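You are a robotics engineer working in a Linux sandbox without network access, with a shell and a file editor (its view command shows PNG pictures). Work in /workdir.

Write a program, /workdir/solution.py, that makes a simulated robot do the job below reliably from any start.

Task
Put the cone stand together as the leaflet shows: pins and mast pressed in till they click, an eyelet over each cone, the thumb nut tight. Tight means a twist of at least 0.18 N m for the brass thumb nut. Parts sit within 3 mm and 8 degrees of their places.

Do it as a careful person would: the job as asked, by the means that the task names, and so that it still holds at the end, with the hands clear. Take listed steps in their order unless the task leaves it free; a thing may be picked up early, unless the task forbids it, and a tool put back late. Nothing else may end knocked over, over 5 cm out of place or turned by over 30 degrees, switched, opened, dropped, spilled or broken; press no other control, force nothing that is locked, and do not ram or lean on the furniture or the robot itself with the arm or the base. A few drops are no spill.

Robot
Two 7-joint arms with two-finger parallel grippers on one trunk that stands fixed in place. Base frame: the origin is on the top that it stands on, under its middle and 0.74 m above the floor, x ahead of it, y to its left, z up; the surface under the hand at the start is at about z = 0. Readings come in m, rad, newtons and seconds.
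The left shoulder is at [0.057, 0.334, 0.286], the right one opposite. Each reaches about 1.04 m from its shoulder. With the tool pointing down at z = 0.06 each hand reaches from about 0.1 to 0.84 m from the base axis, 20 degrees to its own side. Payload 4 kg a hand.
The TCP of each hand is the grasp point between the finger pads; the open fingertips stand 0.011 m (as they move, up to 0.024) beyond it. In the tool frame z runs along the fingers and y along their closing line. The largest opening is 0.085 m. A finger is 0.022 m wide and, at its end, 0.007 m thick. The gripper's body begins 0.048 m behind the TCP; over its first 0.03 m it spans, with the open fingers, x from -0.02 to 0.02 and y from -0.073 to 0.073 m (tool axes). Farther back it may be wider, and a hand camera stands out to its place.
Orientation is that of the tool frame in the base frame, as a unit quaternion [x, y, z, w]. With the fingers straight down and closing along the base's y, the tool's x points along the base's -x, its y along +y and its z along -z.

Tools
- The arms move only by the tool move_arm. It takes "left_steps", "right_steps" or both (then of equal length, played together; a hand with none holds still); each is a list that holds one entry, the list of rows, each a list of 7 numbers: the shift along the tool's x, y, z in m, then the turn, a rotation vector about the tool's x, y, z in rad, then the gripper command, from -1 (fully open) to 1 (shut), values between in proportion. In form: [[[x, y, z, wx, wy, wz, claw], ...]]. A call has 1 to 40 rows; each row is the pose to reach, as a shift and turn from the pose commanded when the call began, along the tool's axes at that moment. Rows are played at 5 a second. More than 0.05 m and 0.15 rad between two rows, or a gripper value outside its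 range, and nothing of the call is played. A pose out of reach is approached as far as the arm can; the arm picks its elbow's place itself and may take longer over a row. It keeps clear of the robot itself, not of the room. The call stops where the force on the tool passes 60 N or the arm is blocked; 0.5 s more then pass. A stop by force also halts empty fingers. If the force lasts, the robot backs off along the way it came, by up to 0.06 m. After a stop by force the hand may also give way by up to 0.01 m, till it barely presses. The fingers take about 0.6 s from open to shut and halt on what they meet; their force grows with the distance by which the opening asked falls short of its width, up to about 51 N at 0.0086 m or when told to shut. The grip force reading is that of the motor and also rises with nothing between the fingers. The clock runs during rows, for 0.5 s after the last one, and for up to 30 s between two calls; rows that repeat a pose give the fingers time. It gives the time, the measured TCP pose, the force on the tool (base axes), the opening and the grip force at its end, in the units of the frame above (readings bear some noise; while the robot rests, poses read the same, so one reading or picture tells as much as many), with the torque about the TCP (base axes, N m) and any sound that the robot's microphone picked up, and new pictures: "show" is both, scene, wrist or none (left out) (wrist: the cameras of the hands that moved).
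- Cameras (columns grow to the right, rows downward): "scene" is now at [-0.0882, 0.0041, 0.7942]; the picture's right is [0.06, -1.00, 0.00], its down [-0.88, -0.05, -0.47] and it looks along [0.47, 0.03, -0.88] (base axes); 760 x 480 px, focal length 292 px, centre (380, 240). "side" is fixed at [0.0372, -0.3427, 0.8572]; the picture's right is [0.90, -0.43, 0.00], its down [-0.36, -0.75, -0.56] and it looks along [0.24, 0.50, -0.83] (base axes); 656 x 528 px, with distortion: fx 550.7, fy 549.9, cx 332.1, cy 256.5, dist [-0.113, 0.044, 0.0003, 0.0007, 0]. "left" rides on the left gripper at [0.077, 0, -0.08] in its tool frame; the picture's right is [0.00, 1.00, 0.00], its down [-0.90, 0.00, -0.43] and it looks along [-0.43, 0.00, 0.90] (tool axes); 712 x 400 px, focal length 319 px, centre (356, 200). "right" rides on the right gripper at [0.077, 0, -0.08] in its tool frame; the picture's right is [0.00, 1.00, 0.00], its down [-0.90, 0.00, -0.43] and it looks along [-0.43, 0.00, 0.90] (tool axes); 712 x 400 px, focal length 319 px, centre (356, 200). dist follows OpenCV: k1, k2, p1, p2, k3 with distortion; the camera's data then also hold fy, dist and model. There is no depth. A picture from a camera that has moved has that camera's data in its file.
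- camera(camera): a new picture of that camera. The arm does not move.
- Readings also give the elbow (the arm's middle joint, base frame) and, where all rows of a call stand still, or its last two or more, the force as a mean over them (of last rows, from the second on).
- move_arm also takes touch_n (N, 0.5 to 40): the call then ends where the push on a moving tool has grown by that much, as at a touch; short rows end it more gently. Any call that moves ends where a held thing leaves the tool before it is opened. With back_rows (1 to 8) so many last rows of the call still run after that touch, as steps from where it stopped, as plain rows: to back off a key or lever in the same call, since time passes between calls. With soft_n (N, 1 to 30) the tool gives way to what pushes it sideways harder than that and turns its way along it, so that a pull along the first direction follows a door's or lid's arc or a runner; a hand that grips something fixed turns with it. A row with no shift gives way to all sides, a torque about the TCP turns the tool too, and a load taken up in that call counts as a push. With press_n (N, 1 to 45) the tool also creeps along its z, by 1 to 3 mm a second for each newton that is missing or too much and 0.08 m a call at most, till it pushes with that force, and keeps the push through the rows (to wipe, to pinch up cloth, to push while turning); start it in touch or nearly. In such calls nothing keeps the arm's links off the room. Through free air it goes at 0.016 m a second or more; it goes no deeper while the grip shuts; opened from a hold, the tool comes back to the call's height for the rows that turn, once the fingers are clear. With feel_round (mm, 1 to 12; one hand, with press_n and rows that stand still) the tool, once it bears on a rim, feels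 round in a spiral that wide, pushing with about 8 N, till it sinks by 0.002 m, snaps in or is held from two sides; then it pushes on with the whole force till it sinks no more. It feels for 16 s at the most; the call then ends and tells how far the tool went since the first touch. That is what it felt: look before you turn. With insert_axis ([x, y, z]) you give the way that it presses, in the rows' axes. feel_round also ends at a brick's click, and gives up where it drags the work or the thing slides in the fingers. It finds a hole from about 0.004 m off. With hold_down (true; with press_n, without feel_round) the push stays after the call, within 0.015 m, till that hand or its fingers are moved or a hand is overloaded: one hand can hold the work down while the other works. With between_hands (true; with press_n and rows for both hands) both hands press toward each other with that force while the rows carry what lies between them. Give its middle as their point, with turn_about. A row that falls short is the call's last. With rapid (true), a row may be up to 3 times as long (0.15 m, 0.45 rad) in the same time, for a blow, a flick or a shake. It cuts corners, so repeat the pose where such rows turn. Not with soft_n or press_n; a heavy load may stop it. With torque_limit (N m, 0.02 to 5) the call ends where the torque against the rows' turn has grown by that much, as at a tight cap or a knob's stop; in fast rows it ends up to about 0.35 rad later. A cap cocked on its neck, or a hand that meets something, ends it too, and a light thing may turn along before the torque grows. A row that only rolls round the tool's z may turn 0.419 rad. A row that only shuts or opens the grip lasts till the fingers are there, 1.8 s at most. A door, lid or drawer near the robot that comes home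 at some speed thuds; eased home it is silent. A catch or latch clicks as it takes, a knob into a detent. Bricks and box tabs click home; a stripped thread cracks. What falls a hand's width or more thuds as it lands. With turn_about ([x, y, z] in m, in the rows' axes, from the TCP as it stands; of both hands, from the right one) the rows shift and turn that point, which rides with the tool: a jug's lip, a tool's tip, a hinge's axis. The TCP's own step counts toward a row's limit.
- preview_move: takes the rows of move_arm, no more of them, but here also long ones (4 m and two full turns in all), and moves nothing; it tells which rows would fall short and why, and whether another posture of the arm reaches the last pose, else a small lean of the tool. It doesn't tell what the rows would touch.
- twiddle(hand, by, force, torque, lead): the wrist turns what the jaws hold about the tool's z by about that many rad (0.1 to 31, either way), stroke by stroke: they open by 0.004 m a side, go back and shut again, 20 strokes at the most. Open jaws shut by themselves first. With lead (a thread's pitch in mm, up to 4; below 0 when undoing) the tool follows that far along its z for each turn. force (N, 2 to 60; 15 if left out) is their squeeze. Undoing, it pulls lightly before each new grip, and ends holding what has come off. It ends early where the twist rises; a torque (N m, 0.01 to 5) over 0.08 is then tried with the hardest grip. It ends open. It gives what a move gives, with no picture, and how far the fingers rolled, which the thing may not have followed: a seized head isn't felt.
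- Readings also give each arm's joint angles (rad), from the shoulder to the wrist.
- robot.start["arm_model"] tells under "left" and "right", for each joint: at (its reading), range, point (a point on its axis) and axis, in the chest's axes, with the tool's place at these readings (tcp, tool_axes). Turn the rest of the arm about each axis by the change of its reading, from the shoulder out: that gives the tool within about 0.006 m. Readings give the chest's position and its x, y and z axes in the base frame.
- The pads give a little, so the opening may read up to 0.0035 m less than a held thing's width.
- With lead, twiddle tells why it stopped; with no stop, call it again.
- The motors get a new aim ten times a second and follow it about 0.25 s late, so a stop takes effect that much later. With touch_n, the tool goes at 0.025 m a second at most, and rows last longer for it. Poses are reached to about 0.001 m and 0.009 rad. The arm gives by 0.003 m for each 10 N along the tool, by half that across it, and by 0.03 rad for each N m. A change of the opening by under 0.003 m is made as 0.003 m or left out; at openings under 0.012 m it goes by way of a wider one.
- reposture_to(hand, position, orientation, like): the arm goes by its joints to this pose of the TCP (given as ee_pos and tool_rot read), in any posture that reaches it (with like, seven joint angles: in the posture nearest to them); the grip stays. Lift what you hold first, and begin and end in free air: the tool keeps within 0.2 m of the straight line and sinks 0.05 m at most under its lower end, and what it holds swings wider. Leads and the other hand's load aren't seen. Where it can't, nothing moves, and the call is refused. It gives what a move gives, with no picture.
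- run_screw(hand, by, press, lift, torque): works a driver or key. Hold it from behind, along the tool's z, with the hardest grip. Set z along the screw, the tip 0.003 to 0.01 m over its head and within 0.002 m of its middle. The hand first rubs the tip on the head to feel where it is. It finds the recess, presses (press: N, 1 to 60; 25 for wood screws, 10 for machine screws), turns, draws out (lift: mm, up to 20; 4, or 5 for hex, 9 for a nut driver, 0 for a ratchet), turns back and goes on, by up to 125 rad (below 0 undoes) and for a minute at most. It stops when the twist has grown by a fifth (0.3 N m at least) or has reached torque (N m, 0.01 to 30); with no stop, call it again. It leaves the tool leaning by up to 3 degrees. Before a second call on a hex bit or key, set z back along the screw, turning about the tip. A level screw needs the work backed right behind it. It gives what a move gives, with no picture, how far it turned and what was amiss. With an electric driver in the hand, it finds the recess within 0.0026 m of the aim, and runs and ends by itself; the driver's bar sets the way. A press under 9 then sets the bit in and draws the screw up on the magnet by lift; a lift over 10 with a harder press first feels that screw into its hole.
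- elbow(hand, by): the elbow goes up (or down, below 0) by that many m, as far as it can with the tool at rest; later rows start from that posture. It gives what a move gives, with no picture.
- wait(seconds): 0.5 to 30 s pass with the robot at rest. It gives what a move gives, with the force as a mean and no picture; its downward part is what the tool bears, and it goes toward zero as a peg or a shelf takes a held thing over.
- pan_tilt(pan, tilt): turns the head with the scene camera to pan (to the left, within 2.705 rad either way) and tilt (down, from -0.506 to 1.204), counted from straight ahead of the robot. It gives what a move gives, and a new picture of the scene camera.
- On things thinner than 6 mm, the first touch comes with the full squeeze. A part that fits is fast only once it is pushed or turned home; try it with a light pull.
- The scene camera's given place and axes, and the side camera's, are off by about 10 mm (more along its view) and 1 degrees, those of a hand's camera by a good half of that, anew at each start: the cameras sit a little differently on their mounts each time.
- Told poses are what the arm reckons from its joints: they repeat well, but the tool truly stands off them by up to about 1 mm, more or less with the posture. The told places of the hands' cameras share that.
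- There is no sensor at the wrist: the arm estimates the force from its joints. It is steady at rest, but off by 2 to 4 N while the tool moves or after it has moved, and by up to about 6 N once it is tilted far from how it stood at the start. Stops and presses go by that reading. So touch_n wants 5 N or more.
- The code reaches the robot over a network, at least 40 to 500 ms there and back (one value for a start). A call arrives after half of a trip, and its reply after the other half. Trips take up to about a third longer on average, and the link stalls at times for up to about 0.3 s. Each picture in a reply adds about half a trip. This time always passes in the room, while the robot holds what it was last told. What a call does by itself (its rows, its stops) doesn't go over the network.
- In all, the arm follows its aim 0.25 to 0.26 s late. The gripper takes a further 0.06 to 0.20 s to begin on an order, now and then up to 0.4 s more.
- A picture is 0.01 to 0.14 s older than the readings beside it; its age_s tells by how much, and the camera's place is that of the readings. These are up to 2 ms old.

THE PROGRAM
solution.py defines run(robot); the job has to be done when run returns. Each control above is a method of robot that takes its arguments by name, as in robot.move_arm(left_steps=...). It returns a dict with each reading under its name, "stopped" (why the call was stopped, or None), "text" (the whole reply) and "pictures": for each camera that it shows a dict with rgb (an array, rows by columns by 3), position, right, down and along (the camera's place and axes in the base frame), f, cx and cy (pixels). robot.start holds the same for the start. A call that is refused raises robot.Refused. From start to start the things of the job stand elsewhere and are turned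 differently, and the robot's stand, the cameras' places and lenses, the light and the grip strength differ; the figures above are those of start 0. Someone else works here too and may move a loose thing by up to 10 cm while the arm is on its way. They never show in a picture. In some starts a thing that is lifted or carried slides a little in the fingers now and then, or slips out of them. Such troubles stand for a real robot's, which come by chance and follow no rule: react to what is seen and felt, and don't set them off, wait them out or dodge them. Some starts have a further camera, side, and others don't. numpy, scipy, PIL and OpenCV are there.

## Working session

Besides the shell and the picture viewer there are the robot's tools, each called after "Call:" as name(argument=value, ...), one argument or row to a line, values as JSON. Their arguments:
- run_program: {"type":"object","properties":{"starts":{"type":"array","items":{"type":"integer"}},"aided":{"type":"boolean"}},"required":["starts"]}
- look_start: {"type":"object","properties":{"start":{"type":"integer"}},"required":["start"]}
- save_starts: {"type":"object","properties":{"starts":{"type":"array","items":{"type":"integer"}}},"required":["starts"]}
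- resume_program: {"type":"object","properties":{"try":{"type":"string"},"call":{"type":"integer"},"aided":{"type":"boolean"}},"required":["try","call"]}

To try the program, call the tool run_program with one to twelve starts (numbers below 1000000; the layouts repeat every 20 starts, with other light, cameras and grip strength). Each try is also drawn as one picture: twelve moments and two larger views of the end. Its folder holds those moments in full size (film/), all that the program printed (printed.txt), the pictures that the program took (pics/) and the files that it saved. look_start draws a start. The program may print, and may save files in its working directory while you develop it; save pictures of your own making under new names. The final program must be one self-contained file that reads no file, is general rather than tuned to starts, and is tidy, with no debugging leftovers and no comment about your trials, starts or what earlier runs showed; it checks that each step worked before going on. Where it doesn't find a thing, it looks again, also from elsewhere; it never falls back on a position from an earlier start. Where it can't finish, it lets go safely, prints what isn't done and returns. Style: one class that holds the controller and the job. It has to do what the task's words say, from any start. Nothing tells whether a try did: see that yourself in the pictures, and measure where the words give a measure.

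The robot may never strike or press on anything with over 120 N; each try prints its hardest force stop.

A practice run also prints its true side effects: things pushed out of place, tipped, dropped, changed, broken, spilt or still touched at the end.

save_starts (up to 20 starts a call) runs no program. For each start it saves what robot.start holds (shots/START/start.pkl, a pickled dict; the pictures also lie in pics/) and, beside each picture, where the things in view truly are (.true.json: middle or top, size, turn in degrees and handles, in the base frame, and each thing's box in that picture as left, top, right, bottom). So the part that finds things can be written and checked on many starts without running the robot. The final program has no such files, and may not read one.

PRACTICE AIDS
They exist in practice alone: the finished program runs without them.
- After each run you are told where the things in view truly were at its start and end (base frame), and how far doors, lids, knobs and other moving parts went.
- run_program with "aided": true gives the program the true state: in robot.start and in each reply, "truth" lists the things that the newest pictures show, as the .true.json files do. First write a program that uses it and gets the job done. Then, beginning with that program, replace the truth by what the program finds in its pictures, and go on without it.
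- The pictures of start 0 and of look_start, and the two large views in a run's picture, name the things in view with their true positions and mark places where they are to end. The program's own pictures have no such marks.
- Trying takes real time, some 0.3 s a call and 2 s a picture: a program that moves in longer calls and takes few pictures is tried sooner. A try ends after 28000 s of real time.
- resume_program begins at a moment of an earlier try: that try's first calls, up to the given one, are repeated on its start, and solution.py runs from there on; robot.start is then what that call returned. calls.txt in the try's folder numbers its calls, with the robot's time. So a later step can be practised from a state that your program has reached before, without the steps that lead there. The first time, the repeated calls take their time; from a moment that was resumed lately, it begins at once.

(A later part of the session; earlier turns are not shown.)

View /workdir/v/scene0.png

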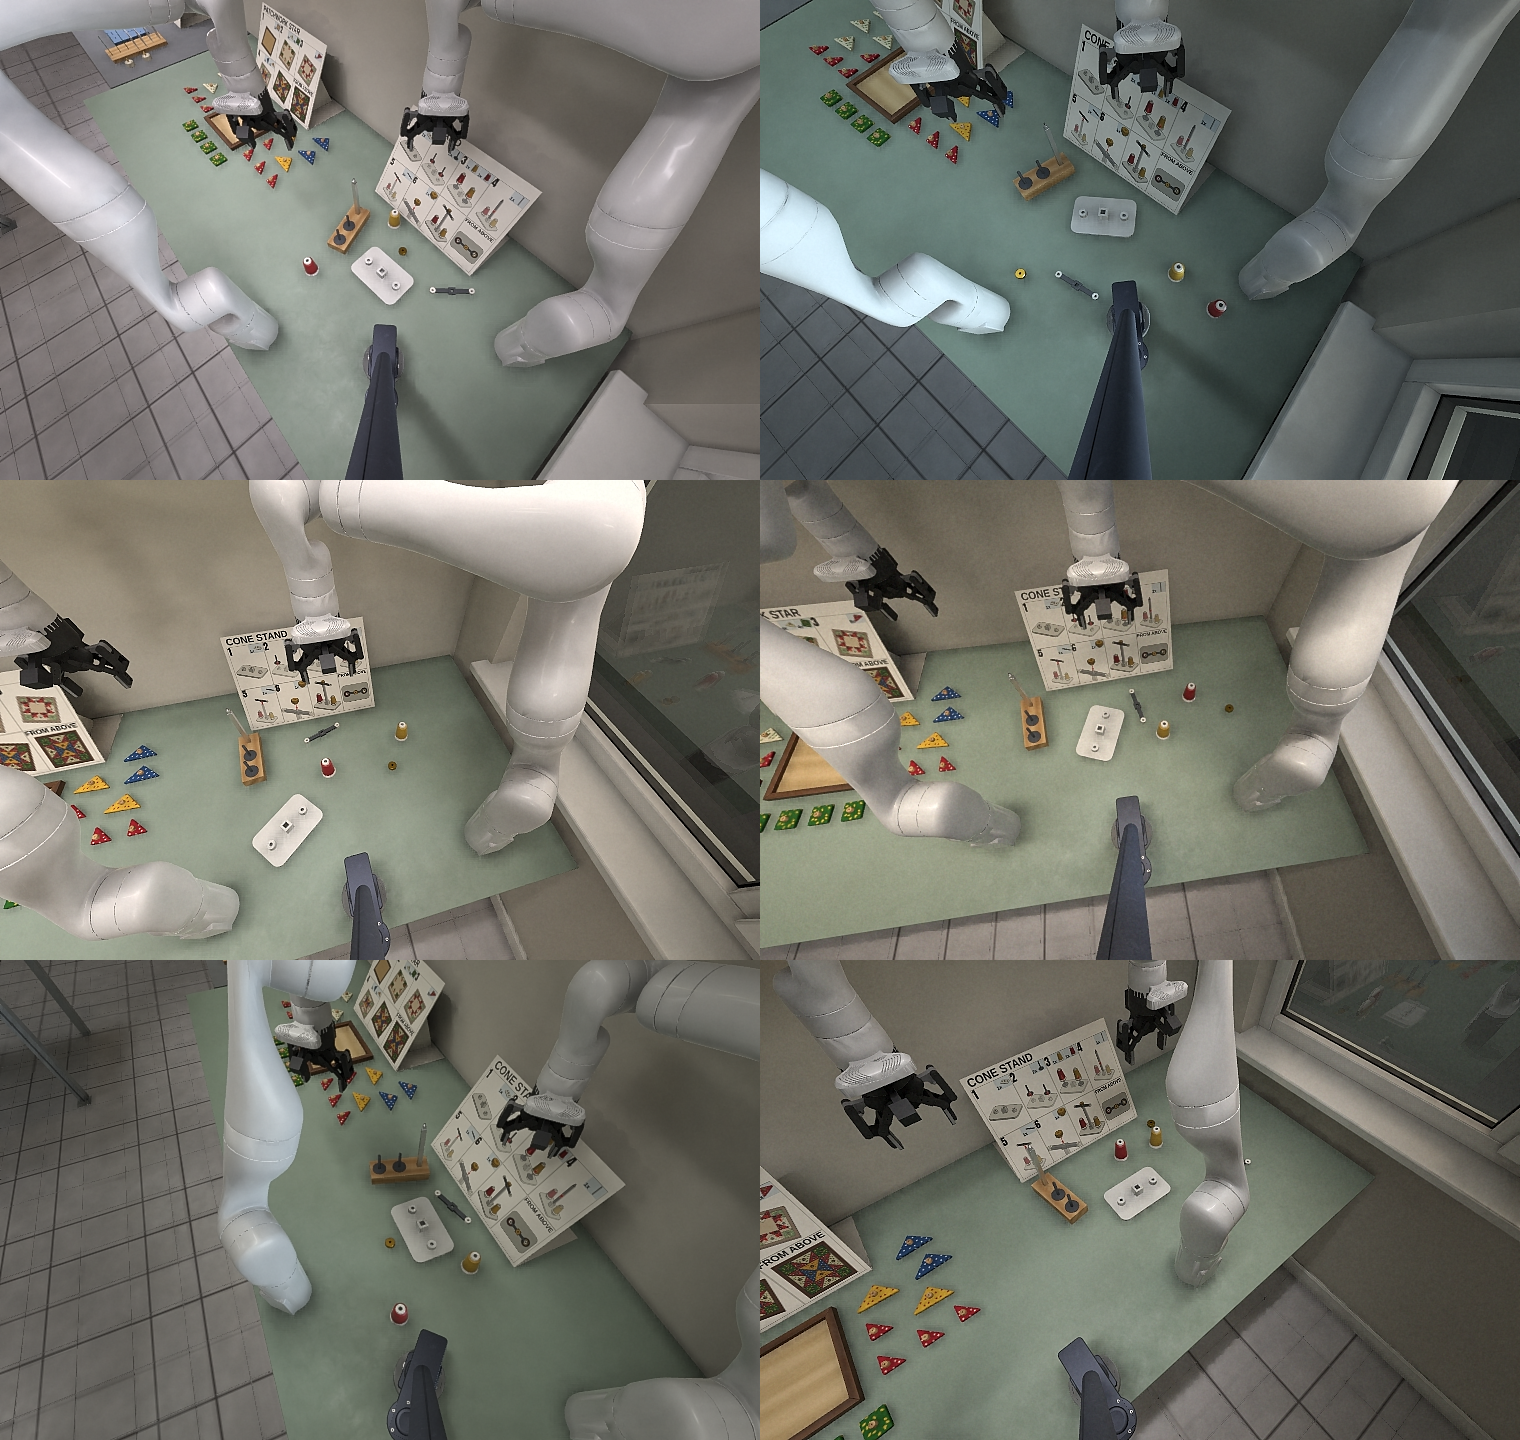

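View /workdir/v/right0.png

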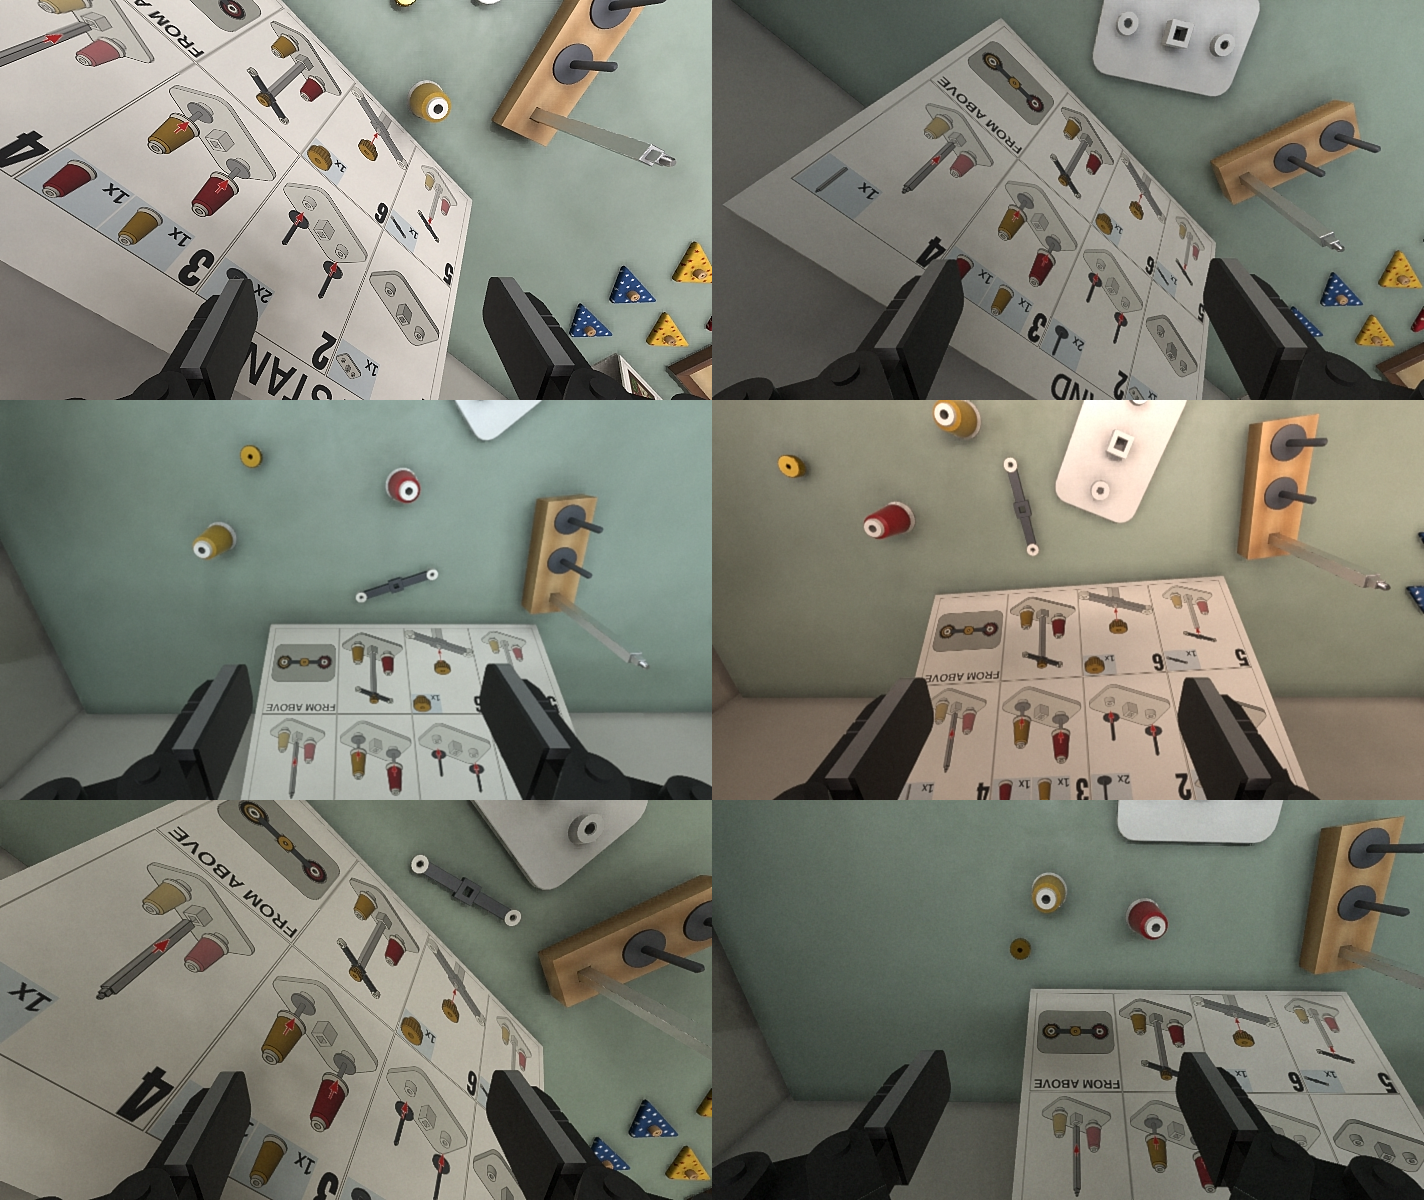

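Call:
look_start(
  start=3,
)

```text
time: 0.0
left_ee_pos: [0.5115, 0.4364, 0.3152]
left_tool_rot: [0.0, 1.0, 0.0, 0.0]
left_contact_force: [0.0, 0.0, 0.0]
left_moment: [0.0, 0.0, 0.0]
left_width: 0.0851
left_grasp_force: 0.0
left_joint angles: [0.145, 0.401, 0.581, 1.381, -0.218, 1.424, -2.71]
left_elbow: [0.227, 0.3122, 0.6719]
right_ee_pos: [0.3766, -0.0064, 0.362]
right_tool_rot: [0.0, 1.0, 0.001, 0.001]
right_contact_force: [0.0, 0.0, 0.0]
right_moment: [0.0, 0.0, 0.0]
right_width: 0.0851
right_grasp_force: 0.1
right_joint angles: [0.813, 0.333, 0.028, 1.274, -0.009, 1.532, 2.356]
right_elbow: [0.1591, -0.2339, 0.6829]
chest position: [0.0002, -0.0, 0.2859]
chest axes: [[1.0, 0.0, 0.0], [0.0, 1.0, 0.0], [0.0, 0.0, 1.0]]
head pan, tilt: [-0.127, 1.093]
pictures: runs/002_start3/pics/000_scene.png, runs/002_start3/pics/000_right.png, runs/002_start3/pics/000_left.png, runs/002_start3/pics/000_side.png
```

```bash
cd /workdir; python3 -c "
import cv2,numpy as np
ims=[]
for s in (4,0,3,10):
    im=cv2.imread(f'shots/{s}/pics/000_right.png')[::-1,::-1]
    ims.append(cv2.resize(im,None,fx=1.4,fy=1.4,interpolation=cv2.INTER_CUBIC))
cv2.imwrite('v/a.png',np.vstack([np.hstack(ims[:2]),np.hstack(ims[2:])]))
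"
```

```text
(no output)
```

View /workdir/v/a.png

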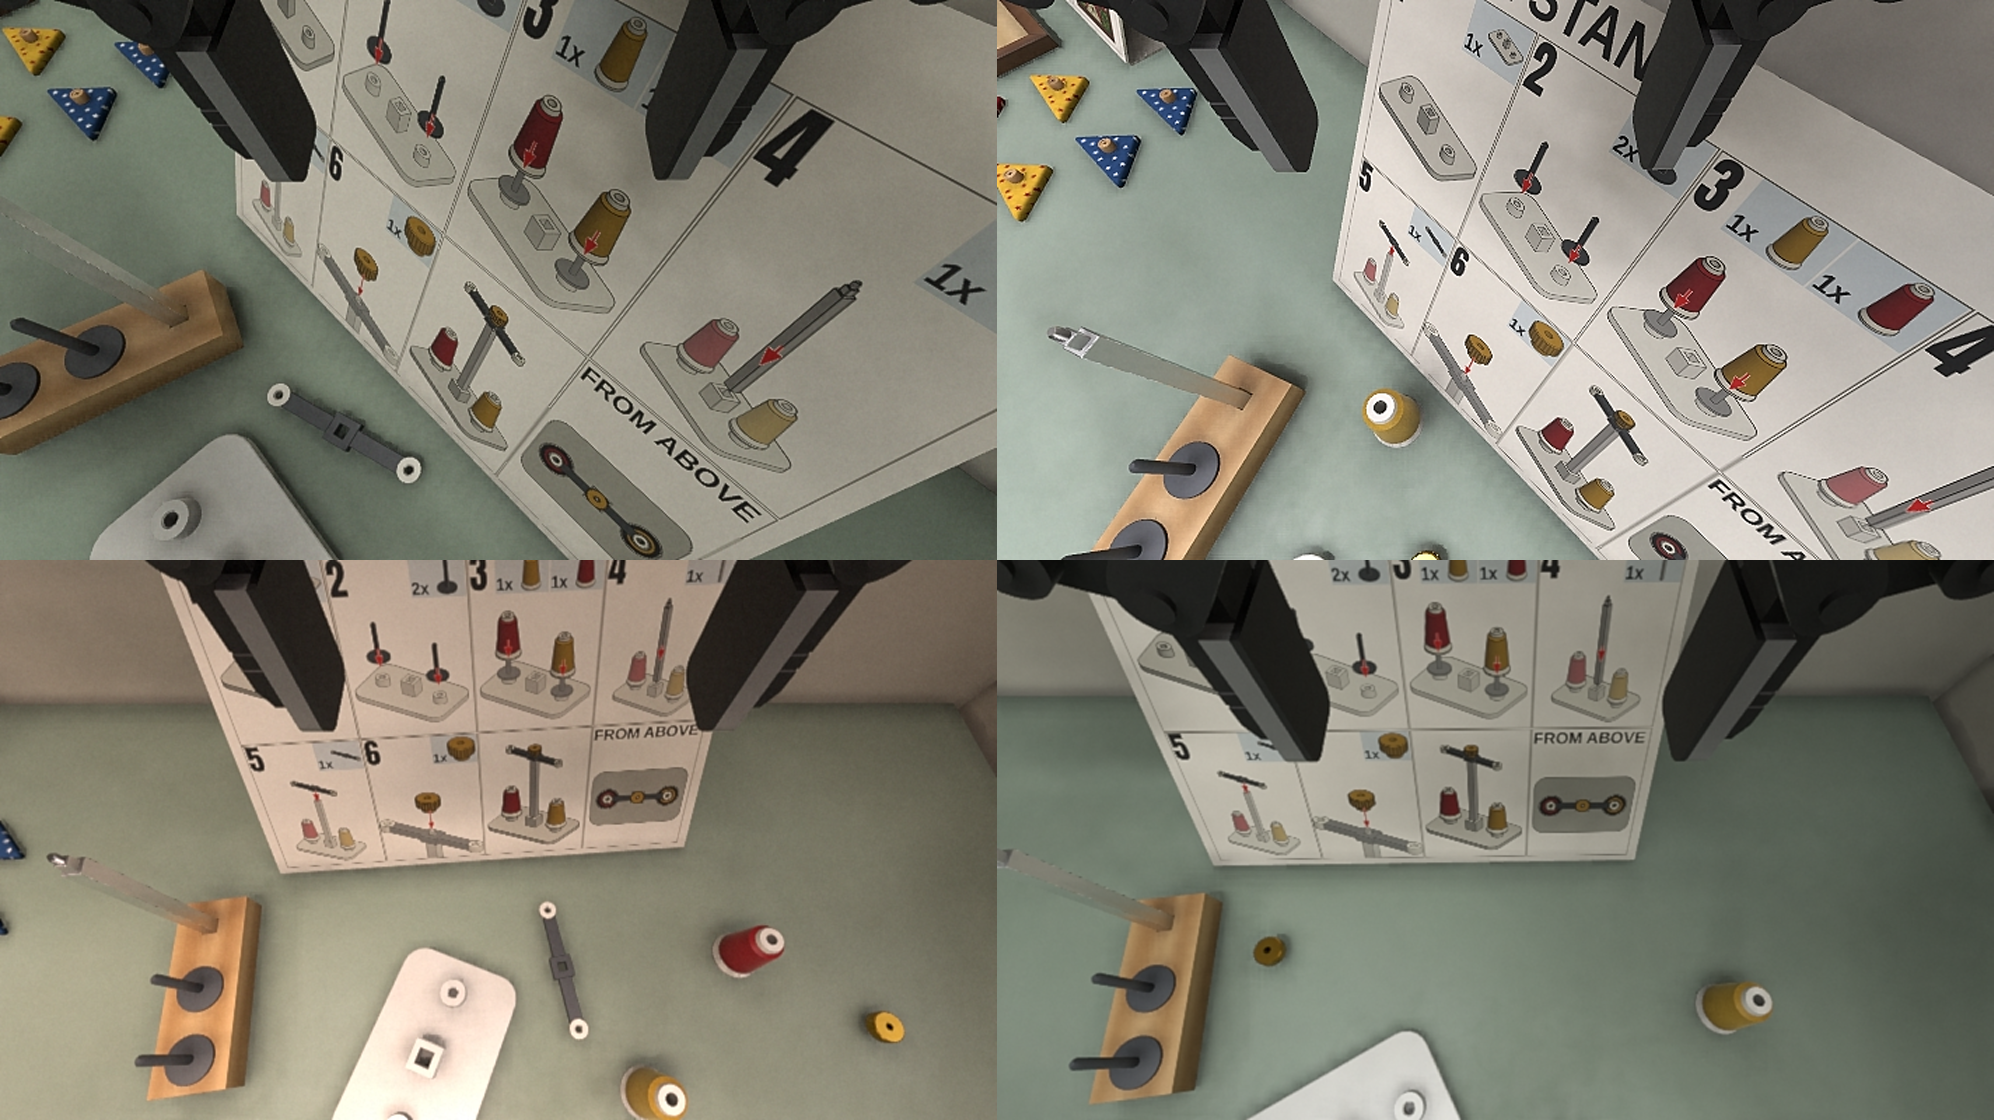

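View /workdir/runs/002_start3/pics/000_right.png

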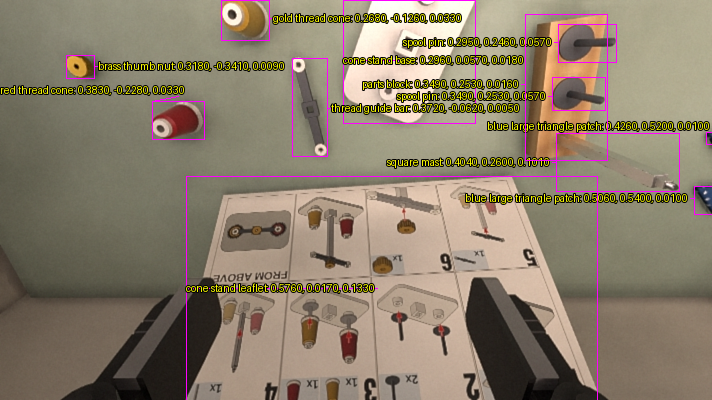

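View /workdir/runs/002_start3/pics/000_side.png

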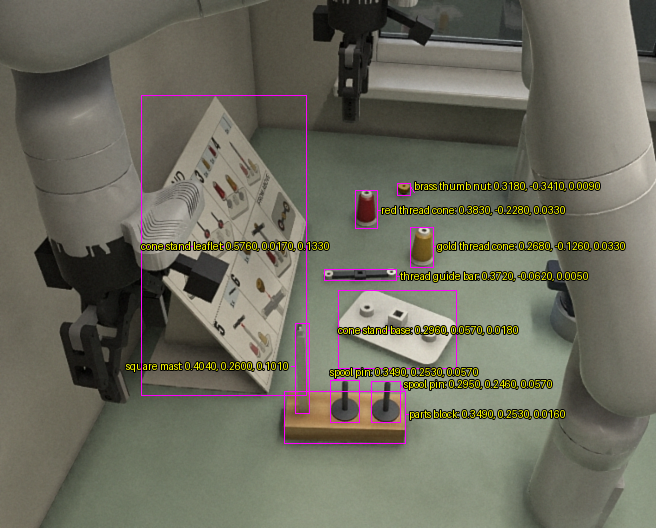

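```bash
cd /workdir; cat > lst.py <<'E'
import json,glob,pickle,sys
import numpy as np
names={'cone stand base':'base','red thread cone':'red','gold thread cone':'gold','thread guide bar':'bar','brass thumb nut':'nut','parts block':'block','cone stand leaflet':'leaf','square mast':'mast'}
import matplotlib
E
python3 lst.py; pip list 2>/dev/null | head -50; which gcc g++ cc
```

```text
Traceback (most recent call last):
  File "/workdir/lst.py", line 4, in <module>
    import matplotlib
ModuleNotFoundError: No module named 'matplotlib'
which: no gcc in (/usr/local/sbin:/usr/local/bin:/usr/sbin:/usr/bin:/sbin:/bin)
which: no g++ in (/usr/local/sbin:/usr/local/bin:/usr/sbin:/usr/bin:/sbin:/bin)
which: no cc in (/usr/local/sbin:/usr/local/bin:/usr/sbin:/usr/bin:/sbin:/bin)
```

```bash
cd /workdir; cat > truth.py <<'E'
import json,glob,pickle
import numpy as np
SH={'cone stand base':'base','red thread cone':'red','gold thread cone':'gold','thread guide bar':'bar','brass thumb nut':'nut','parts block':'block','cone stand leaflet':'leaf','square mast':'mast','spool pin':'pin'}
def truth(s):
    T={}
    for f in glob.glob(f'shots/{s}/pics/*.true.json'):
        for t in json.load(open(f))['things']:
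            T[(t['name'],tuple(t['centre']))]=t
    out={}
    for k in sorted(T):
        out.setdefault(SH.get(k[0],'other'),[]).append(T[k])
    return out
def start(s): return pickle.load(open(f'shots/{s}/start.pkl','rb'))
E
cat > lay.py <<'E'
from truth import *
import cv2
tiles=[]
for s in range(20):
    T=truth(s); d=start(s)
    im=np.full((330,480,3),255,np.uint8)
    P=lambda x,y:(int(240-y*340),int(280-x*340))
    col={'base':(150,150,150),'red':(0,0,255),'gold':(0,200,220),'bar':(0,0,0),'nut':(0,120,200),'block':(60,120,200),'leaf':(200,100,0),'mast':(200,0,200),'pin':(80,80,80),'other':(0,200,0)}
    for k,v in T.items():
        for t in v:
            c=np.array(t['centre'][:2]);a=np.radians(t['yaw']);u=np.array([np.cos(a),np.sin(a)]);w=np.array([-u[1],u[0]])
            pts=np.array([P(*(c+i*u*t['size'][0]/2+j*w*t['size'][1]/2)) for i,j in((1,1),(1,-1),(-1,-1),(-1,1))])
            cv2.polylines(im,[pts],True,col[k],2 if k!='other' else 1)
    for y in(.334,-.334): cv2.circle(im,P(.057,y),18,(0,0,0),1)
    cv2.circle(im,P(0,0),15,(0,0,0),1)
    for h in('left','right'): cv2.drawMarker(im,P(*d[h+'_ee_pos'][:2]),(255,0,0))
    cv2.putText(im,str(s)+' '+','.join(k for k in SH.values() if k not in T),(5,20),0,.6,(0,0,0),2)
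    cv2.rectangle(im,(0,0),(479,329),(0,0,0),1)
    tiles.append(im)
cv2.imwrite('v/a.png',np.vstack([np.hstack(tiles[i:i+4]) for i in range(0,20,4)]))
E
python3 lay.py
```

```text
(no output)
```

View /workdir/v/a.png

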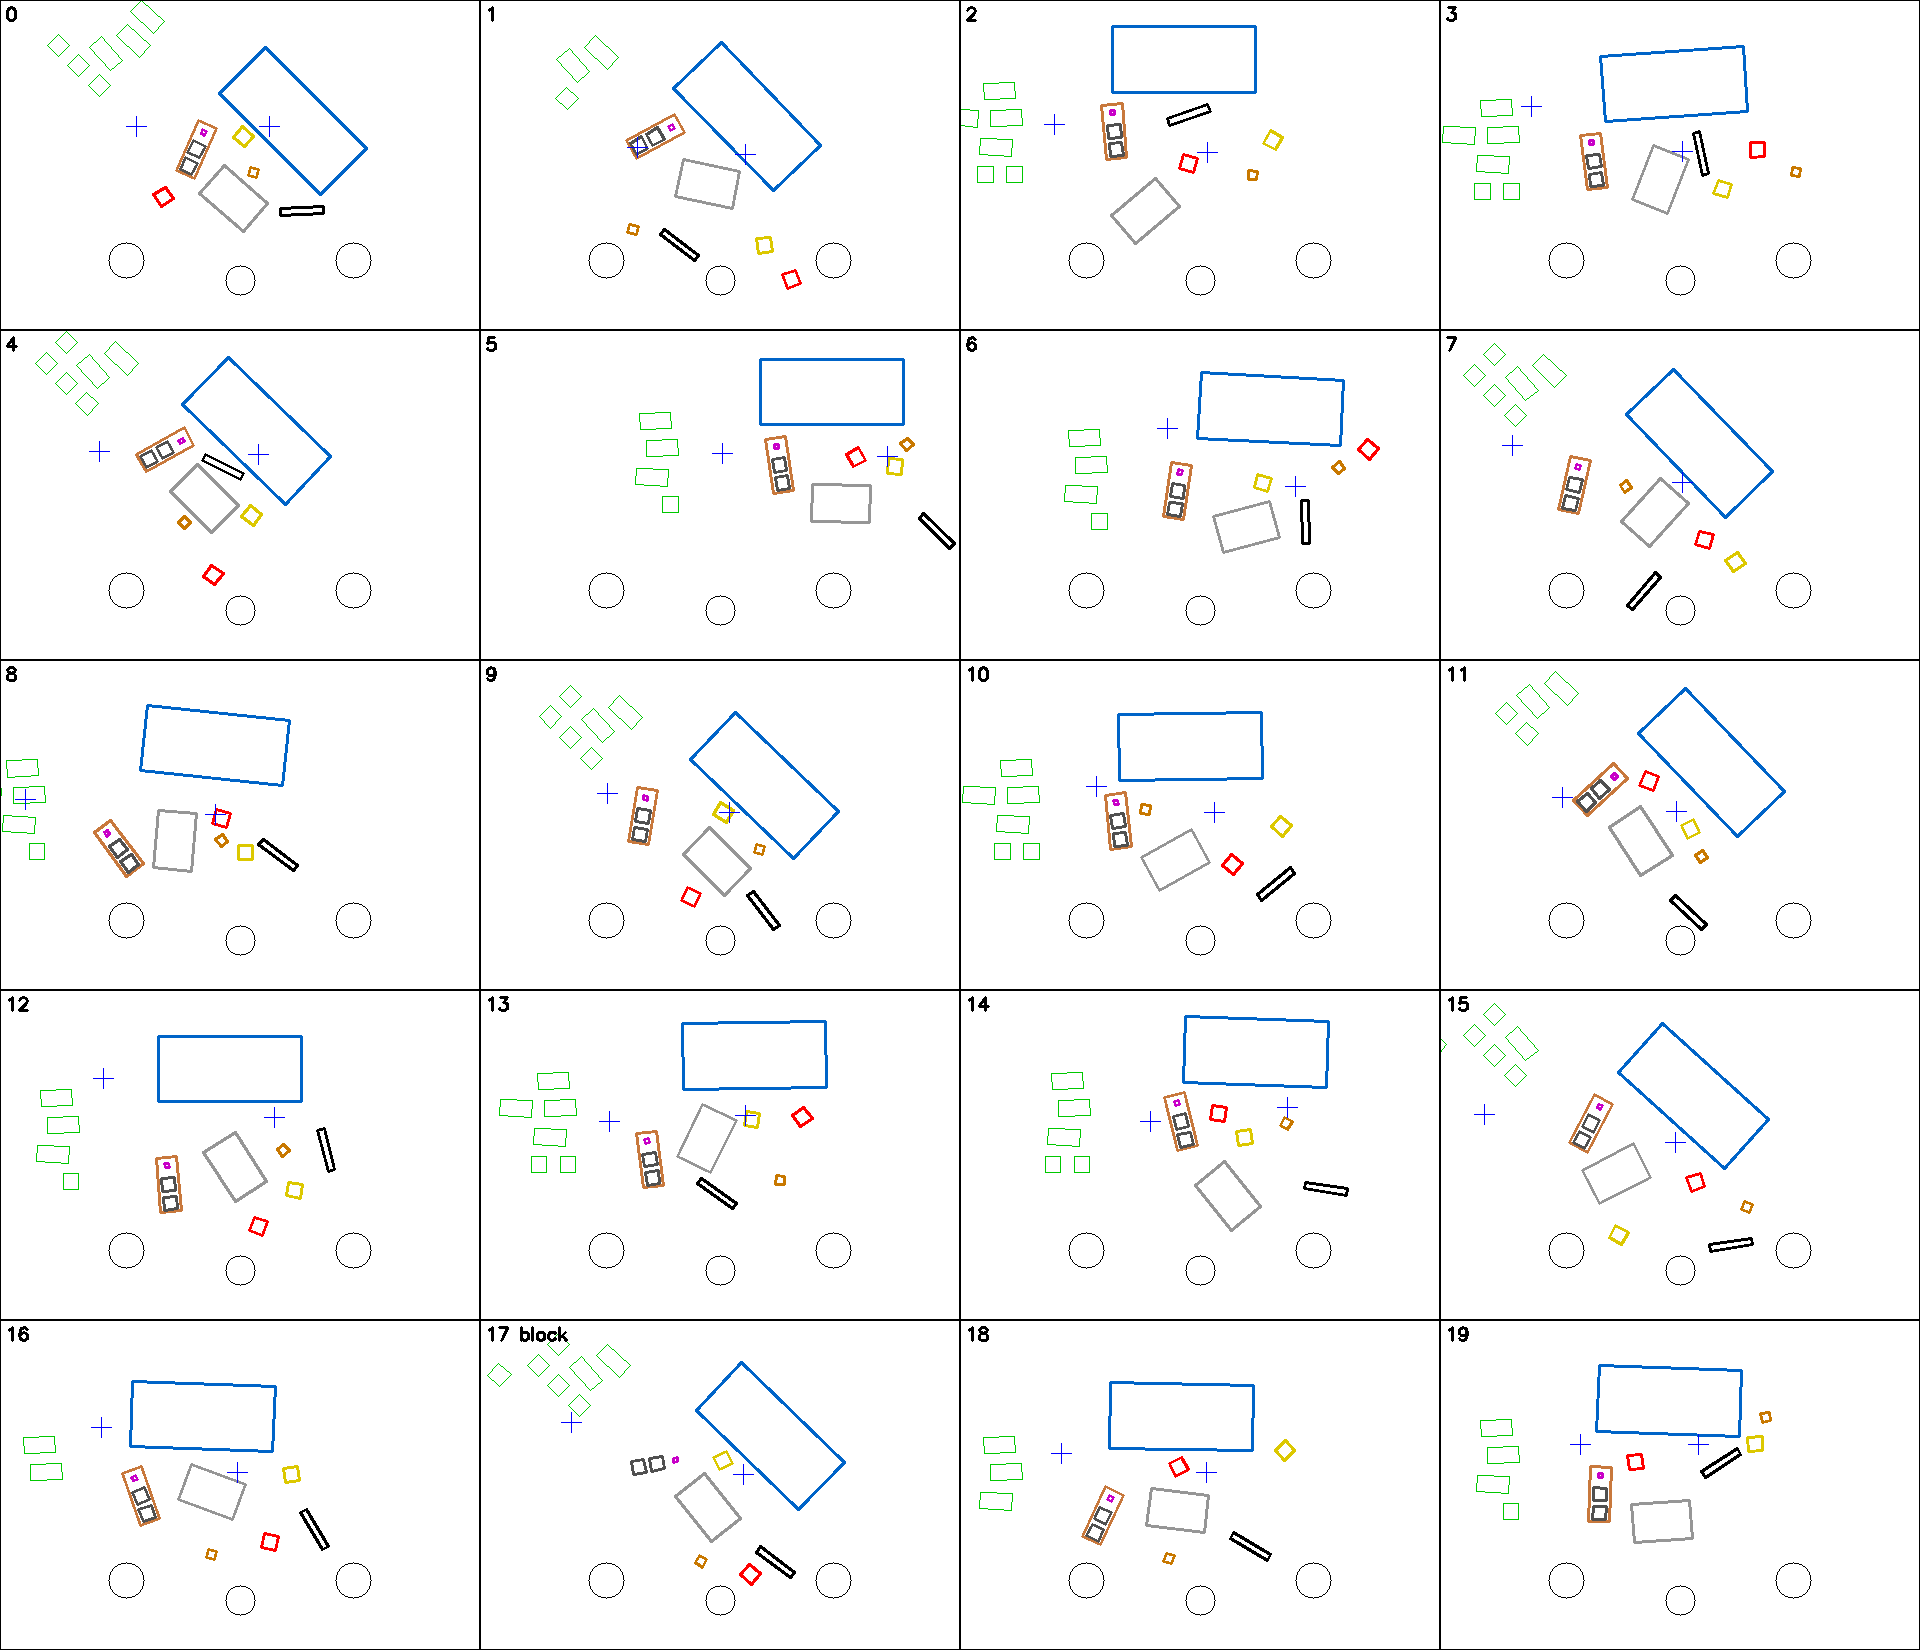

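```bash
cd /workdir; mkdir -p dev; cat > dev/x0.py <<'E'
import pickle, time
import numpy as np
from scipy.spatial.transform import Rotation as Rot
def down(yaw, tilt=0.0):
    return Rot.from_euler('z', yaw).as_matrix() @ np.diag([-1., 1, -1]) @ Rot.from_euler('y', tilt).as_matrix()
class X:
    def __init__(s, robot):
        s.r = robot; s.last = robot.start; s.claw = {'left': -1., 'right': -1.}; s.n = 0
        s.truth = {}
        s.note(robot.start)
    def note(s, rep):
        s.last = rep
        for t in rep.get('truth', []) or []:
            s.truth.setdefault(t['name'], [])
            if not any(np.linalg.norm(np.subtract(t['centre'], u['centre'])) < .01 for u in s.truth[t['name']]):
                s.truth[t['name']].append(t)
        return rep
    def pose(s, h):
        return np.array(s.last[h + '_ee_pos']), Rot.from_quat(s.last[h + '_tool_rot']).as_matrix()
    def yaw(s, h):
        R = s.pose(h)[1]
        return np.arctan2(R[1, 1], R[0, 1]) - np.pi / 2
    def go(s, h, p=None, R=None, claw=None, step=.03, astep=.13, turn=None, hold=0, say=False, **kw):
        p0, R0 = s.pose(h)
        p = p0 if p is None else np.array(p, float)
        R = R0 if R is None else R
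        if claw is not None: s.claw[h] = claw
        d = R0.T @ (p - p0); w = Rot.from_matrix(R0.T @ R).as_rotvec()
        if turn is not None: w = np.array([0, 0, turn])
        n = max(1, int(np.ceil(max(np.linalg.norm(d) / step, np.linalg.norm(w) / astep))))
        assert n + hold <= 40, n
        rows = [[*(d * min(i, n) / n), *(w * min(i, n) / n), s.claw[h]] for i in range(1, n + 1 + hold)]
        rows = [[float(v) for v in r] for r in rows]
        t = time.time()
        rep = s.note(s.r.move_arm(**{h + '_steps': [rows]}, **kw))
        p1, R1 = s.pose(h)
        print(h, 'to', p.round(4), 'err', ((p1 - p) * 1e3).round(1), np.degrees(Rot.from_matrix(R1 @ R.T).as_rotvec()).round(2), 'q', rep[h + '_joint angles'], 'w', rep[h + '_width'], rep[h + '_grasp_force'], 'F', rep[h + '_contact_force'], rep[h + '_moment'], rep['stopped'], 't', rep['time'], round(time.time() - t, 1))
        if say: s.say(rep)
        return rep
    def say(s, rep):
        print('   >>', ' | '.join(l for l in rep['text'].split('\n') if not l.startswith(('left_', 'right_', 'chest', 'head', 'time', 'pictures', 'truth'))))
    def shot(s, h, tag=''):
        t = time.time()
        rep = s.r.camera(camera=h)
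        s.n += 1
        pickle.dump(dict(pic=rep['pictures'][h], hand=h, read={k: v for k, v in s.last.items() if k not in ('pictures', 'arm_model', 'truth')}, truth=rep.get('truth'), tag=tag), open(f'shot{s.n:03d}.pkl', 'wb'))
        print('shot', s.n, tag, round(time.time() - t, 1), [k for k in rep if k not in s.last] if s.n == 1 else '')
        return rep
E
cat dev/x0.py > solution.py; cat >> solution.py <<'E'
def run(robot):
    x = X(robot)
    print(type(robot.start['truth']), str(robot.start['truth'])[:300])
    T = x.truth
    c = lambda n, i=0: np.array(T[n][i]['centre'])
    r = robot.preview_move(right_steps=[[[0, 0, .2, 0, 0, 0, -1], [0, 0, .2, 0, 0, -2.0, -1], [.3, -.3, .2, 0, 0, 0, -1]]])
    print(r.keys(), r['text'])
    b = c('cone stand base')
    x.go('right', [b[0]-.02, b[1]-.03, .25], down(0))
    x.shot('right', 'base')
    x.go('right', [b[0], b[1], .12], down(0)); x.shot('right', 'base')
    x.go('right', [b[0], b[1], .07], down(0)); x.shot('right', 'base')
    x.go('right', [b[0], b[1], .12], down(0))
    x.go('right', [b[0], b[1], .12], down(-1.57)); x.shot('right', 'base')
    x.go('right', [b[0], b[1], .12], down(-3.1)); x.shot('right', 'base')
    x.go('right', [b[0], b[1], .12], down(-1.57))
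    p = c('thread guide bar')
    x.go('right', [p[0], p[1], .12], down(0))
    x.go('right', [p[0], p[1], .04], down(0)); x.shot('right', 'bar')
    x.go('right', [p[0], p[1], .04], down(-1.3)); x.shot('right', 'bar')
    x.go('right', [p[0], p[1], .14], down(-1.3))
    p = c('red thread cone')
    x.go('right', [p[0], p[1], .14], down(-1.3))
    x.go('right', [p[0], p[1], .085], down(-1.3)); x.shot('right', 'red')
    x.go('right', [p[0], p[1], .045], down(-1.3)); x.shot('right', 'red')
    x.go('right', [p[0], p[1], .14], down(-1.3))
    p = c('brass thumb nut')
    x.go('right', [p[0], p[1], .14], down(-1.3))
    x.go('right', [p[0], p[1], .03], down(-1.3)); x.shot('right', 'nut')
    x.go('right', [p[0], p[1], .14], down(-1.3))
    for cl in (-.5, 0, .5, .8, 1):
        x.go('right', claw=cl); x.shot('right', 'claw')
    p = c('square mast')
    x.go('left', [p[0], p[1], .3], down(-.5)); x.shot('left', 'mast')
    x.go('left', [p[0], p[1], .2], down(-.5)); x.shot('left', 'mast')
    x.go('left', [p[0]+.03, p[1], .16], down(-.5)); x.shot('left', 'mast')
    x.shot('side'); x.shot('scene')
    x.go('left', [p[0]+.03, p[1], .3], down(-.5))
E
```

```text
(no output)
```

Call:
run_program(
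  starts=[3],
  aided=true,
)

```text
start 3: the program ran to its end; ended at 56 s after 48 calls; force stops 0; side effects: none; picture: runs/003_start3/film.png
truly, at the start (base frame, m): cone stand base middle [0.296, 0.057, 0.018], turned 159.0 degrees; red thread cone middle [0.383, -0.228, 0.033], turned 2.0 degrees; gold thread cone middle [0.268, -0.126, 0.033], turned 73.0 degrees; thread guide bar middle [0.372, -0.062, 0.005], turned -168.0 degrees; spool pin middle [0.295, 0.246, 0.057], turned 97.0 degrees; spool pin middle [0.349, 0.253, 0.057], turned 97.0 degrees; square mast middle [0.404, 0.26, 0.101], turned -83.0 degrees; brass thumb nut middle [0.318, -0.341, 0.009], turned 83.0 degrees; blue large triangle patch middle [0.506, 0.54, 0.01], turned -88.0 degrees; blue large triangle patch middle [0.426, 0.52, 0.01], turned -88.0 degrees; cone stand leaflet middle [0.576, 0.017, 0.133], turned -86.0 degrees; yellow large triangle patch middle [0.341, 0.55, 0.01], turned -93.0 degrees; parts block middle [0.349, 0.253, 0.016], turned 7.0 degrees; yellow large triangle patch middle [0.426, 0.65, 0.01], turned -93.0 degrees; red small triangle patch middle [0.261, 0.496, 0.01], turned -90.0 degrees; red small triangle patch middle [0.261, 0.581, 0.01], turned -90.0 degrees
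truly, at the end (base frame, m): cone stand base middle [0.296, 0.057, 0.018], turned 159.0 degrees; red thread cone middle [0.383, -0.228, 0.033], turned 2.0 degrees; gold thread cone middle [0.268, -0.126, 0.033], turned 73.0 degrees; thread guide bar middle [0.372, -0.062, 0.005], turned -168.0 degrees; spool pin middle [0.295, 0.246, 0.057], turned 97.0 degrees; spool pin middle [0.349, 0.253, 0.057], turned 97.0 degrees; square mast middle [0.404, 0.26, 0.101], turned -83.0 degrees; brass thumb nut middle [0.318, -0.341, 0.009], turned 83.0 degrees; parts block middle [0.349, 0.253, 0.016], turned 7.0 degrees; cone stand leaflet middle [0.576, 0.017, 0.133], turned -86.0 degrees; blue large triangle patch middle [0.426, 0.52, 0.01], turned -88.0 degrees; blue large triangle patch middle [0.506, 0.54, 0.01], turned -88.0 degrees; red small triangle patch middle [0.261, 0.496, 0.01], turned -90.0 degrees; yellow large triangle patch middle [0.341, 0.55, 0.01], turned -93.0 degrees
-0.18, 0.01, -0.08] None t 34.2 0.8
right to [ 0.318 -0.341  0.14 ] err [-0.3  0.6  0.3] [-0.09  0.07 -0.4 ] q [0.435, 0.173, 0.552, 2.346, -0.148, 0.656, 2.063] w 0.0851 0.1 F [1.4, 1.8, -1.0] [-0.37, 0.18, -0.1] None t 36.0 0.8
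right to [ 0.318 -0.341  0.03 ] err [-0.7  0.1 -0.6] [0.   0.   0.17] q [0.098, 0.527, 0.19, 2.473, -0.567, 0.178, 2.473] w 0.0851 0.1 F [0.8, 0.6, -1.1] [-0.22, 0.02, 0.12] None t 37.7 0.9
shot 10 nut 0.4 
right to [ 0.318 -0.341  0.14 ] err [ 0.3 -1.1  0.3] [ 0.09 -0.07  0.17] q [0.485, 0.176, 0.62, 2.347, -0.173, 0.654, 2.11] w 0.0851 0.0 F [1.5, 1.5, -1.5] [-0.35, 0.19, -0.03] None t 39.7 0.8
right to [ 0.3183 -0.3421  0.1403] err [ 0.   0.1 -0.1] [ 0.    0.   -0.48] q [0.487, 0.178, 0.621, 2.347, -0.173, 0.656, 2.1] w 0.064 0.1 F [1.2, 1.6, -1.4] [-0.39, 0.15, -0.09] None t 41.0 0.6
shot 11 claw 0.6 
right to [ 0.3183 -0.342   0.1402] err [0. 0. 0.] [0. 0. 0.] q [0.487, 0.178, 0.621, 2.347, -0.173, 0.656, 2.1] w 0.042 0.1 F [1.2, 1.6, -1.3] [-0.38, 0.16, -0.08] None t 42.5 0.6
shot 12 claw 0.4 
right to [ 0.3183 -0.342   0.1402] err [ 0.   0.  -0.1] [0. 0. 0.] q [0.485, 0.178, 0.621, 2.347, -0.173, 0.656, 2.1] w 0.0213 0.1 F [1.2, 1.4, -1.4] [-0.36, 0.16, -0.09] None t 44.0 0.6
shot 13 claw 0.5 
right to [ 0.3183 -0.342   0.1401] err [0.1 0.  0. ] [0. 0. 0.] q [0.485, 0.178, 0.621, 2.347, -0.173, 0.656, 2.1] w 0.0084 0.1 F [1.2, 1.6, -1.3] [-0.38, 0.15, -0.09] None t 45.4 0.6
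shot 14 claw 0.5 
right to [ 0.3184 -0.342   0.1401] err [-0.1  0.   0. ] [0. 0. 0.] q [0.485, 0.178, 0.621, 2.347, -0.173, 0.656, 2.1] w 0.0 34.3 F [1.3, 1.5, -1.4] [-0.36, 0.17, -0.1] None t 46.9 0.6
shot 15 claw 0.6 
left to [0.404 0.26  0.3  ] err [-0.8 -0.3 -0.2] [ 0.3  -0.2   0.16] q [0.534, 0.115, 0.374, 1.768, -0.038, 1.265, -2.794] w 0.0851 0.0 F [-1.8, 1.6, -0.9] [-0.26, -0.31, 0.0] None t 49.4 1.2
shot 16 mast 0.5 
left to [0.404 0.26  0.2  ] err [ 0.5 -0.3  0.3] [-0.3   0.2  -0.31] q [0.492, 0.239, 0.365, 1.974, -0.11, 0.949, -2.709] w 0.0851 0.0 F [-1.3, 1.3, -0.1] [-0.33, -0.22, -0.06] None t 51.3 1.0
shot 17 mast 0.5 
left to [0.434 0.26  0.16 ] err [ 0.4 -0.3 -0.2] [-0.28  0.31  0.27] q [0.447, 0.367, 0.354, 1.953, -0.173, 0.853, -2.646] w 0.0851 0.0 F [-2.8, 0.0, 0.3] [-0.06, -0.36, -0.03] None t 52.8 0.7
shot 18 mast 0.5 
shot 19  0.7 
shot 20  0.6 
left to [0.434 0.26  0.3  ] err [-1.4  0.3  0.6] [ 0.17 -0.28 -0.2 ] q [0.508, 0.183, 0.391, 1.686, -0.07, 1.281, -2.74] w 0.0851 0.1 F [-1.0, 0.5, -0.5] [0.04, -0.03, 0.03] None t 55.5 1.0
```

```bash
cd /workdir; ls runs/003_start3 runs/003_start3/pics | head -60 | tr '\n' ' '; head -c 3500 runs/003_start3/printed.txt; head -5 runs/003_start3/calls.txt | cut -c1-300; python3 -c "
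import cv2,numpy as np,glob,pickle
fs=sorted(glob.glob('runs/003_start3/**/shot*.pkl',recursive=True))
ims=[pickle.load(open(f,'rb'))['pic']['rgb'][:,:,::-1] for f in fs]
sel=[ims[i] for i in (1,2,3,4,5,6,7,8,9,13,16,17)]
cv2.imwrite('v/a.png',np.vstack([np.hstack(sel[i:i+2]) for i in range(0,6,2)]))
cv2.imwrite('v/b.png',np.vstack([np.hstack(sel[i:i+2]) for i in range(6,12,2)]))
"
```

```text
runs/003_start3: calls.txt film film.png pics printed.txt shot001.pkl shot002.pkl shot003.pkl shot004.pkl shot005.pkl shot006.pkl shot007.pkl shot008.pkl shot009.pkl shot010.pkl shot011.pkl shot012.pkl shot013.pkl shot014.pkl shot015.pkl shot016.pkl shot017.pkl shot018.pkl shot019.pkl shot020.pkl solution.py  runs/003_start3/pics: 000_left.json 000_left.png 000_right.json 000_right.png 000_scene.json 000_scene.png 000_side.json 000_side.png 003_right.json 003_right.png 005_right.json 005_right.png 008_right.json 008_right.png 011_right.json 011_right.png 014_right.json 014_right.png 019_right.json 019_right.png 022_right.json 022_right.png 027_right.json 027_right.png 029_right.json 029_right.png 034_right.json 034_right.png 038_right.json 038_right.png 040_right.json <class 'list'> [{'name': 'cone stand base', 'centre': [0.296, 0.057, 0.018], 'size': [0.17, 0.11, 0.035], 'yaw': 159.0, 'tilt': 0, 'foot_top_z': [0.0, 0.035]}, {'name': 'red thread cone', 'centre': [0.383, -0.228, 0.033], 'size': [0.042, 0.041, 0.066], 'yaw': 2.0, 'tilt': 0, 'foot_top_z': [0.0, 0.066]}, {'name': '
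dict_keys(['stopped', 'text', 'right hand would fall short', 'truth', 'pictures']) right hand would fall short: row 2, 3 (row 2: joint 6, 7 at its end (1 is at the shoulder); short by 0.001 m and 0.14 rad; no clear posture reaches the last pose from here)
right to [0.276 0.027 0.25 ] err [-0.5  0.4 -0.4] [ 0.   -0.11  0.  ] q [0.983, 0.314, -0.059, 1.672, 0.023, 1.154, 2.094] w 0.0851 0.1 F [1.3, 0.0, -0.2] [0.01, -0.02, 0.12] None t 2.1 0.9
shot 1 base 0.5 ['taken']
right to [0.296 0.057 0.12 ] err [-0.4 -0.2  0. ] [-0.11  0.    0.  ] q [0.997, 0.559, -0.037, 1.759, 0.026, 0.826, 2.096] w 0.0851 0.1 F [-0.4, 0.4, 0.3] [-0.11, -0.06, -0.04] None t 4.2 0.9
shot 2 base 0.5 
right to [0.296 0.057 0.07 ] err [ 0.1  0.2 -0.3] [0.   0.   0.11] q [0.99, 0.648, -0.044, 1.805, 0.042, 0.689, 2.084] w 0.0851 0.1 F [0.2, 0.5, 1.0] [-0.15, -0.08, 0.08] None t 5.8 0.6
shot 3 base 0.6 
right to [0.296 0.057 0.12 ] err [-0.4 -0.2  1.5] [ 0.11 -0.11  0.  ] q [1.0, 0.555, -0.03, 1.761, 0.021, 0.824, 2.103] w 0.0851 0.0 F [0.2, 1.0, -1.4] [-0.25, -0.03, -0.01] None t 7.3 0.7
right to [0.296 0.057 0.12 ] err [ 0.4 -0.2 -0.6] [-0.24  0.41 -0.21] q [1.283, 0.579, 0.396, 1.765, -0.286, 0.862, 0.813] w 0.0851 0.0 F [0.2, 0.3, -0.9] [-0.04, 0.03, -0.11] None t 10.7 1.6
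shot 4 base 0.5 
right to [0.296 0.057 0.12 ] err [ 0.5 -0.3 -0.4] [ 0.34  0.01 -0.21] q [1.546, 0.663, 0.819, 1.789, -0.593, 0.948, -0.435] w 0.0851 0.0 F [1.0, 0.1, -0.1] [-0.09, 0.06, -0.12] None t 14.1 1.5
shot 5 base 0.5 
right to [0.296 0.057 0.12 ] err [-0.6  0.2  0.4] [-0.08 -0.08  0.44] q [1.283, 0.572, 0.384, 1.77, -0.269, 0.853, 0.803] w 0.0851 0.0 F [0.8, 0.9, -0.7] [-0.14, 0.11, -0.04] None t 17.6 1.5
right to [ 0.372 -0.062  0.12 ] err [ 0.5 -0.3  0.4] [-0.23 -0.23  0.  ] q [0.688, 0.485, -0.031, 1.901, 0.03, 0.757, 2.405] w 0.0851 0.1 F [0.6, 0.7, -0.8] [-0.28, 0.15, 0.02] None t 21.1 1.7
right to [ 0.372 -0.062  0.04 ] err [-0.5  0.5 -0.5] [0.11 0.11 0.  ] q [0.691, 0.649, -0.021, 1.969, 0.019, 0.525, 2.417] w 0.0851 0.1 F [1.7, 0.8, -0.6] [-0.06, 0.25, 0.05] None t 22.4 0.6
shot 6 bar 0.5 
right to [ 0.372 -0.062  0.04 ] err [-0.2  0.  -0.2] [0.07 0.09 0.01] q [0.939, 0.661, 0.335, 1.979, -0.394, 0.564, 1.51] w 0.0851 0.0 F [1.2, 0.6, 0.0] [-0.18, 0.26, 0.0] None t 25.7 1.4
shot 7 bar 0.5 
right to [ 0.372 -0.062  0.14 ] err [ 0.  -0.4  1.2] [0.23 0.11 0.01] q [1.03, 0.464, 0.454, 1.892, -0.271, 0.843, 1.405] w 0.0851 0.0 F [0.1, 1.3, -2.0] [-0.26, -0.06, -0.06] None t 27.6 0.8
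right to [ 0.383 -0.228  0.14 ] err [-0.4  0.  -0.2] [-0.21 -0.27  0.01] q [0.703, 0.332, 0.501, 2.122, -0.229, 0.735, 1.785] w 0.0851 0.1 F [1.2, 0.5, -0.9] [-0.14, 0.18, -0.13] None t 29.8 1.0
right to [ 0.383 -0.228  0.085] err [ 0.1  0.4 -0.1] [0.03 0.41 0.01] q [0.607, 0.463, 0.405, 2.176, -0.335, 0.569, 1.888] w 0.0851 0.0 F [0.5, 1.2, 0.3] [-0.18, 0.01, 0.04] None t 30.9 0.8
shot 8 red 0.4 
right to [ 0.383 -0.228  0.045] err [-0.4 -0.5  0. ] [-0.07 -0.09  0.08] q [0.536, 0.555, 0.312, 2.217, -0.407, 0.421, 1.95] w 0.0851 0.1 F [1.5, 0.1, 1.6] [-0.11, 0.2, 0.07] None t 32.4 0.6
shot 9 red 0.4 
right to [ 0.383 -0.228  0.14 ] err [-0.4  0.1  0.5] [ 0.04 -0.32  0.08] q [0.691, 0.33, 0.49, 2.1 0.2 s preview_move
2 2.1 s move_arm
3 2.4 s camera
4 4.2 s move_arm
5 4.5 s camera
```

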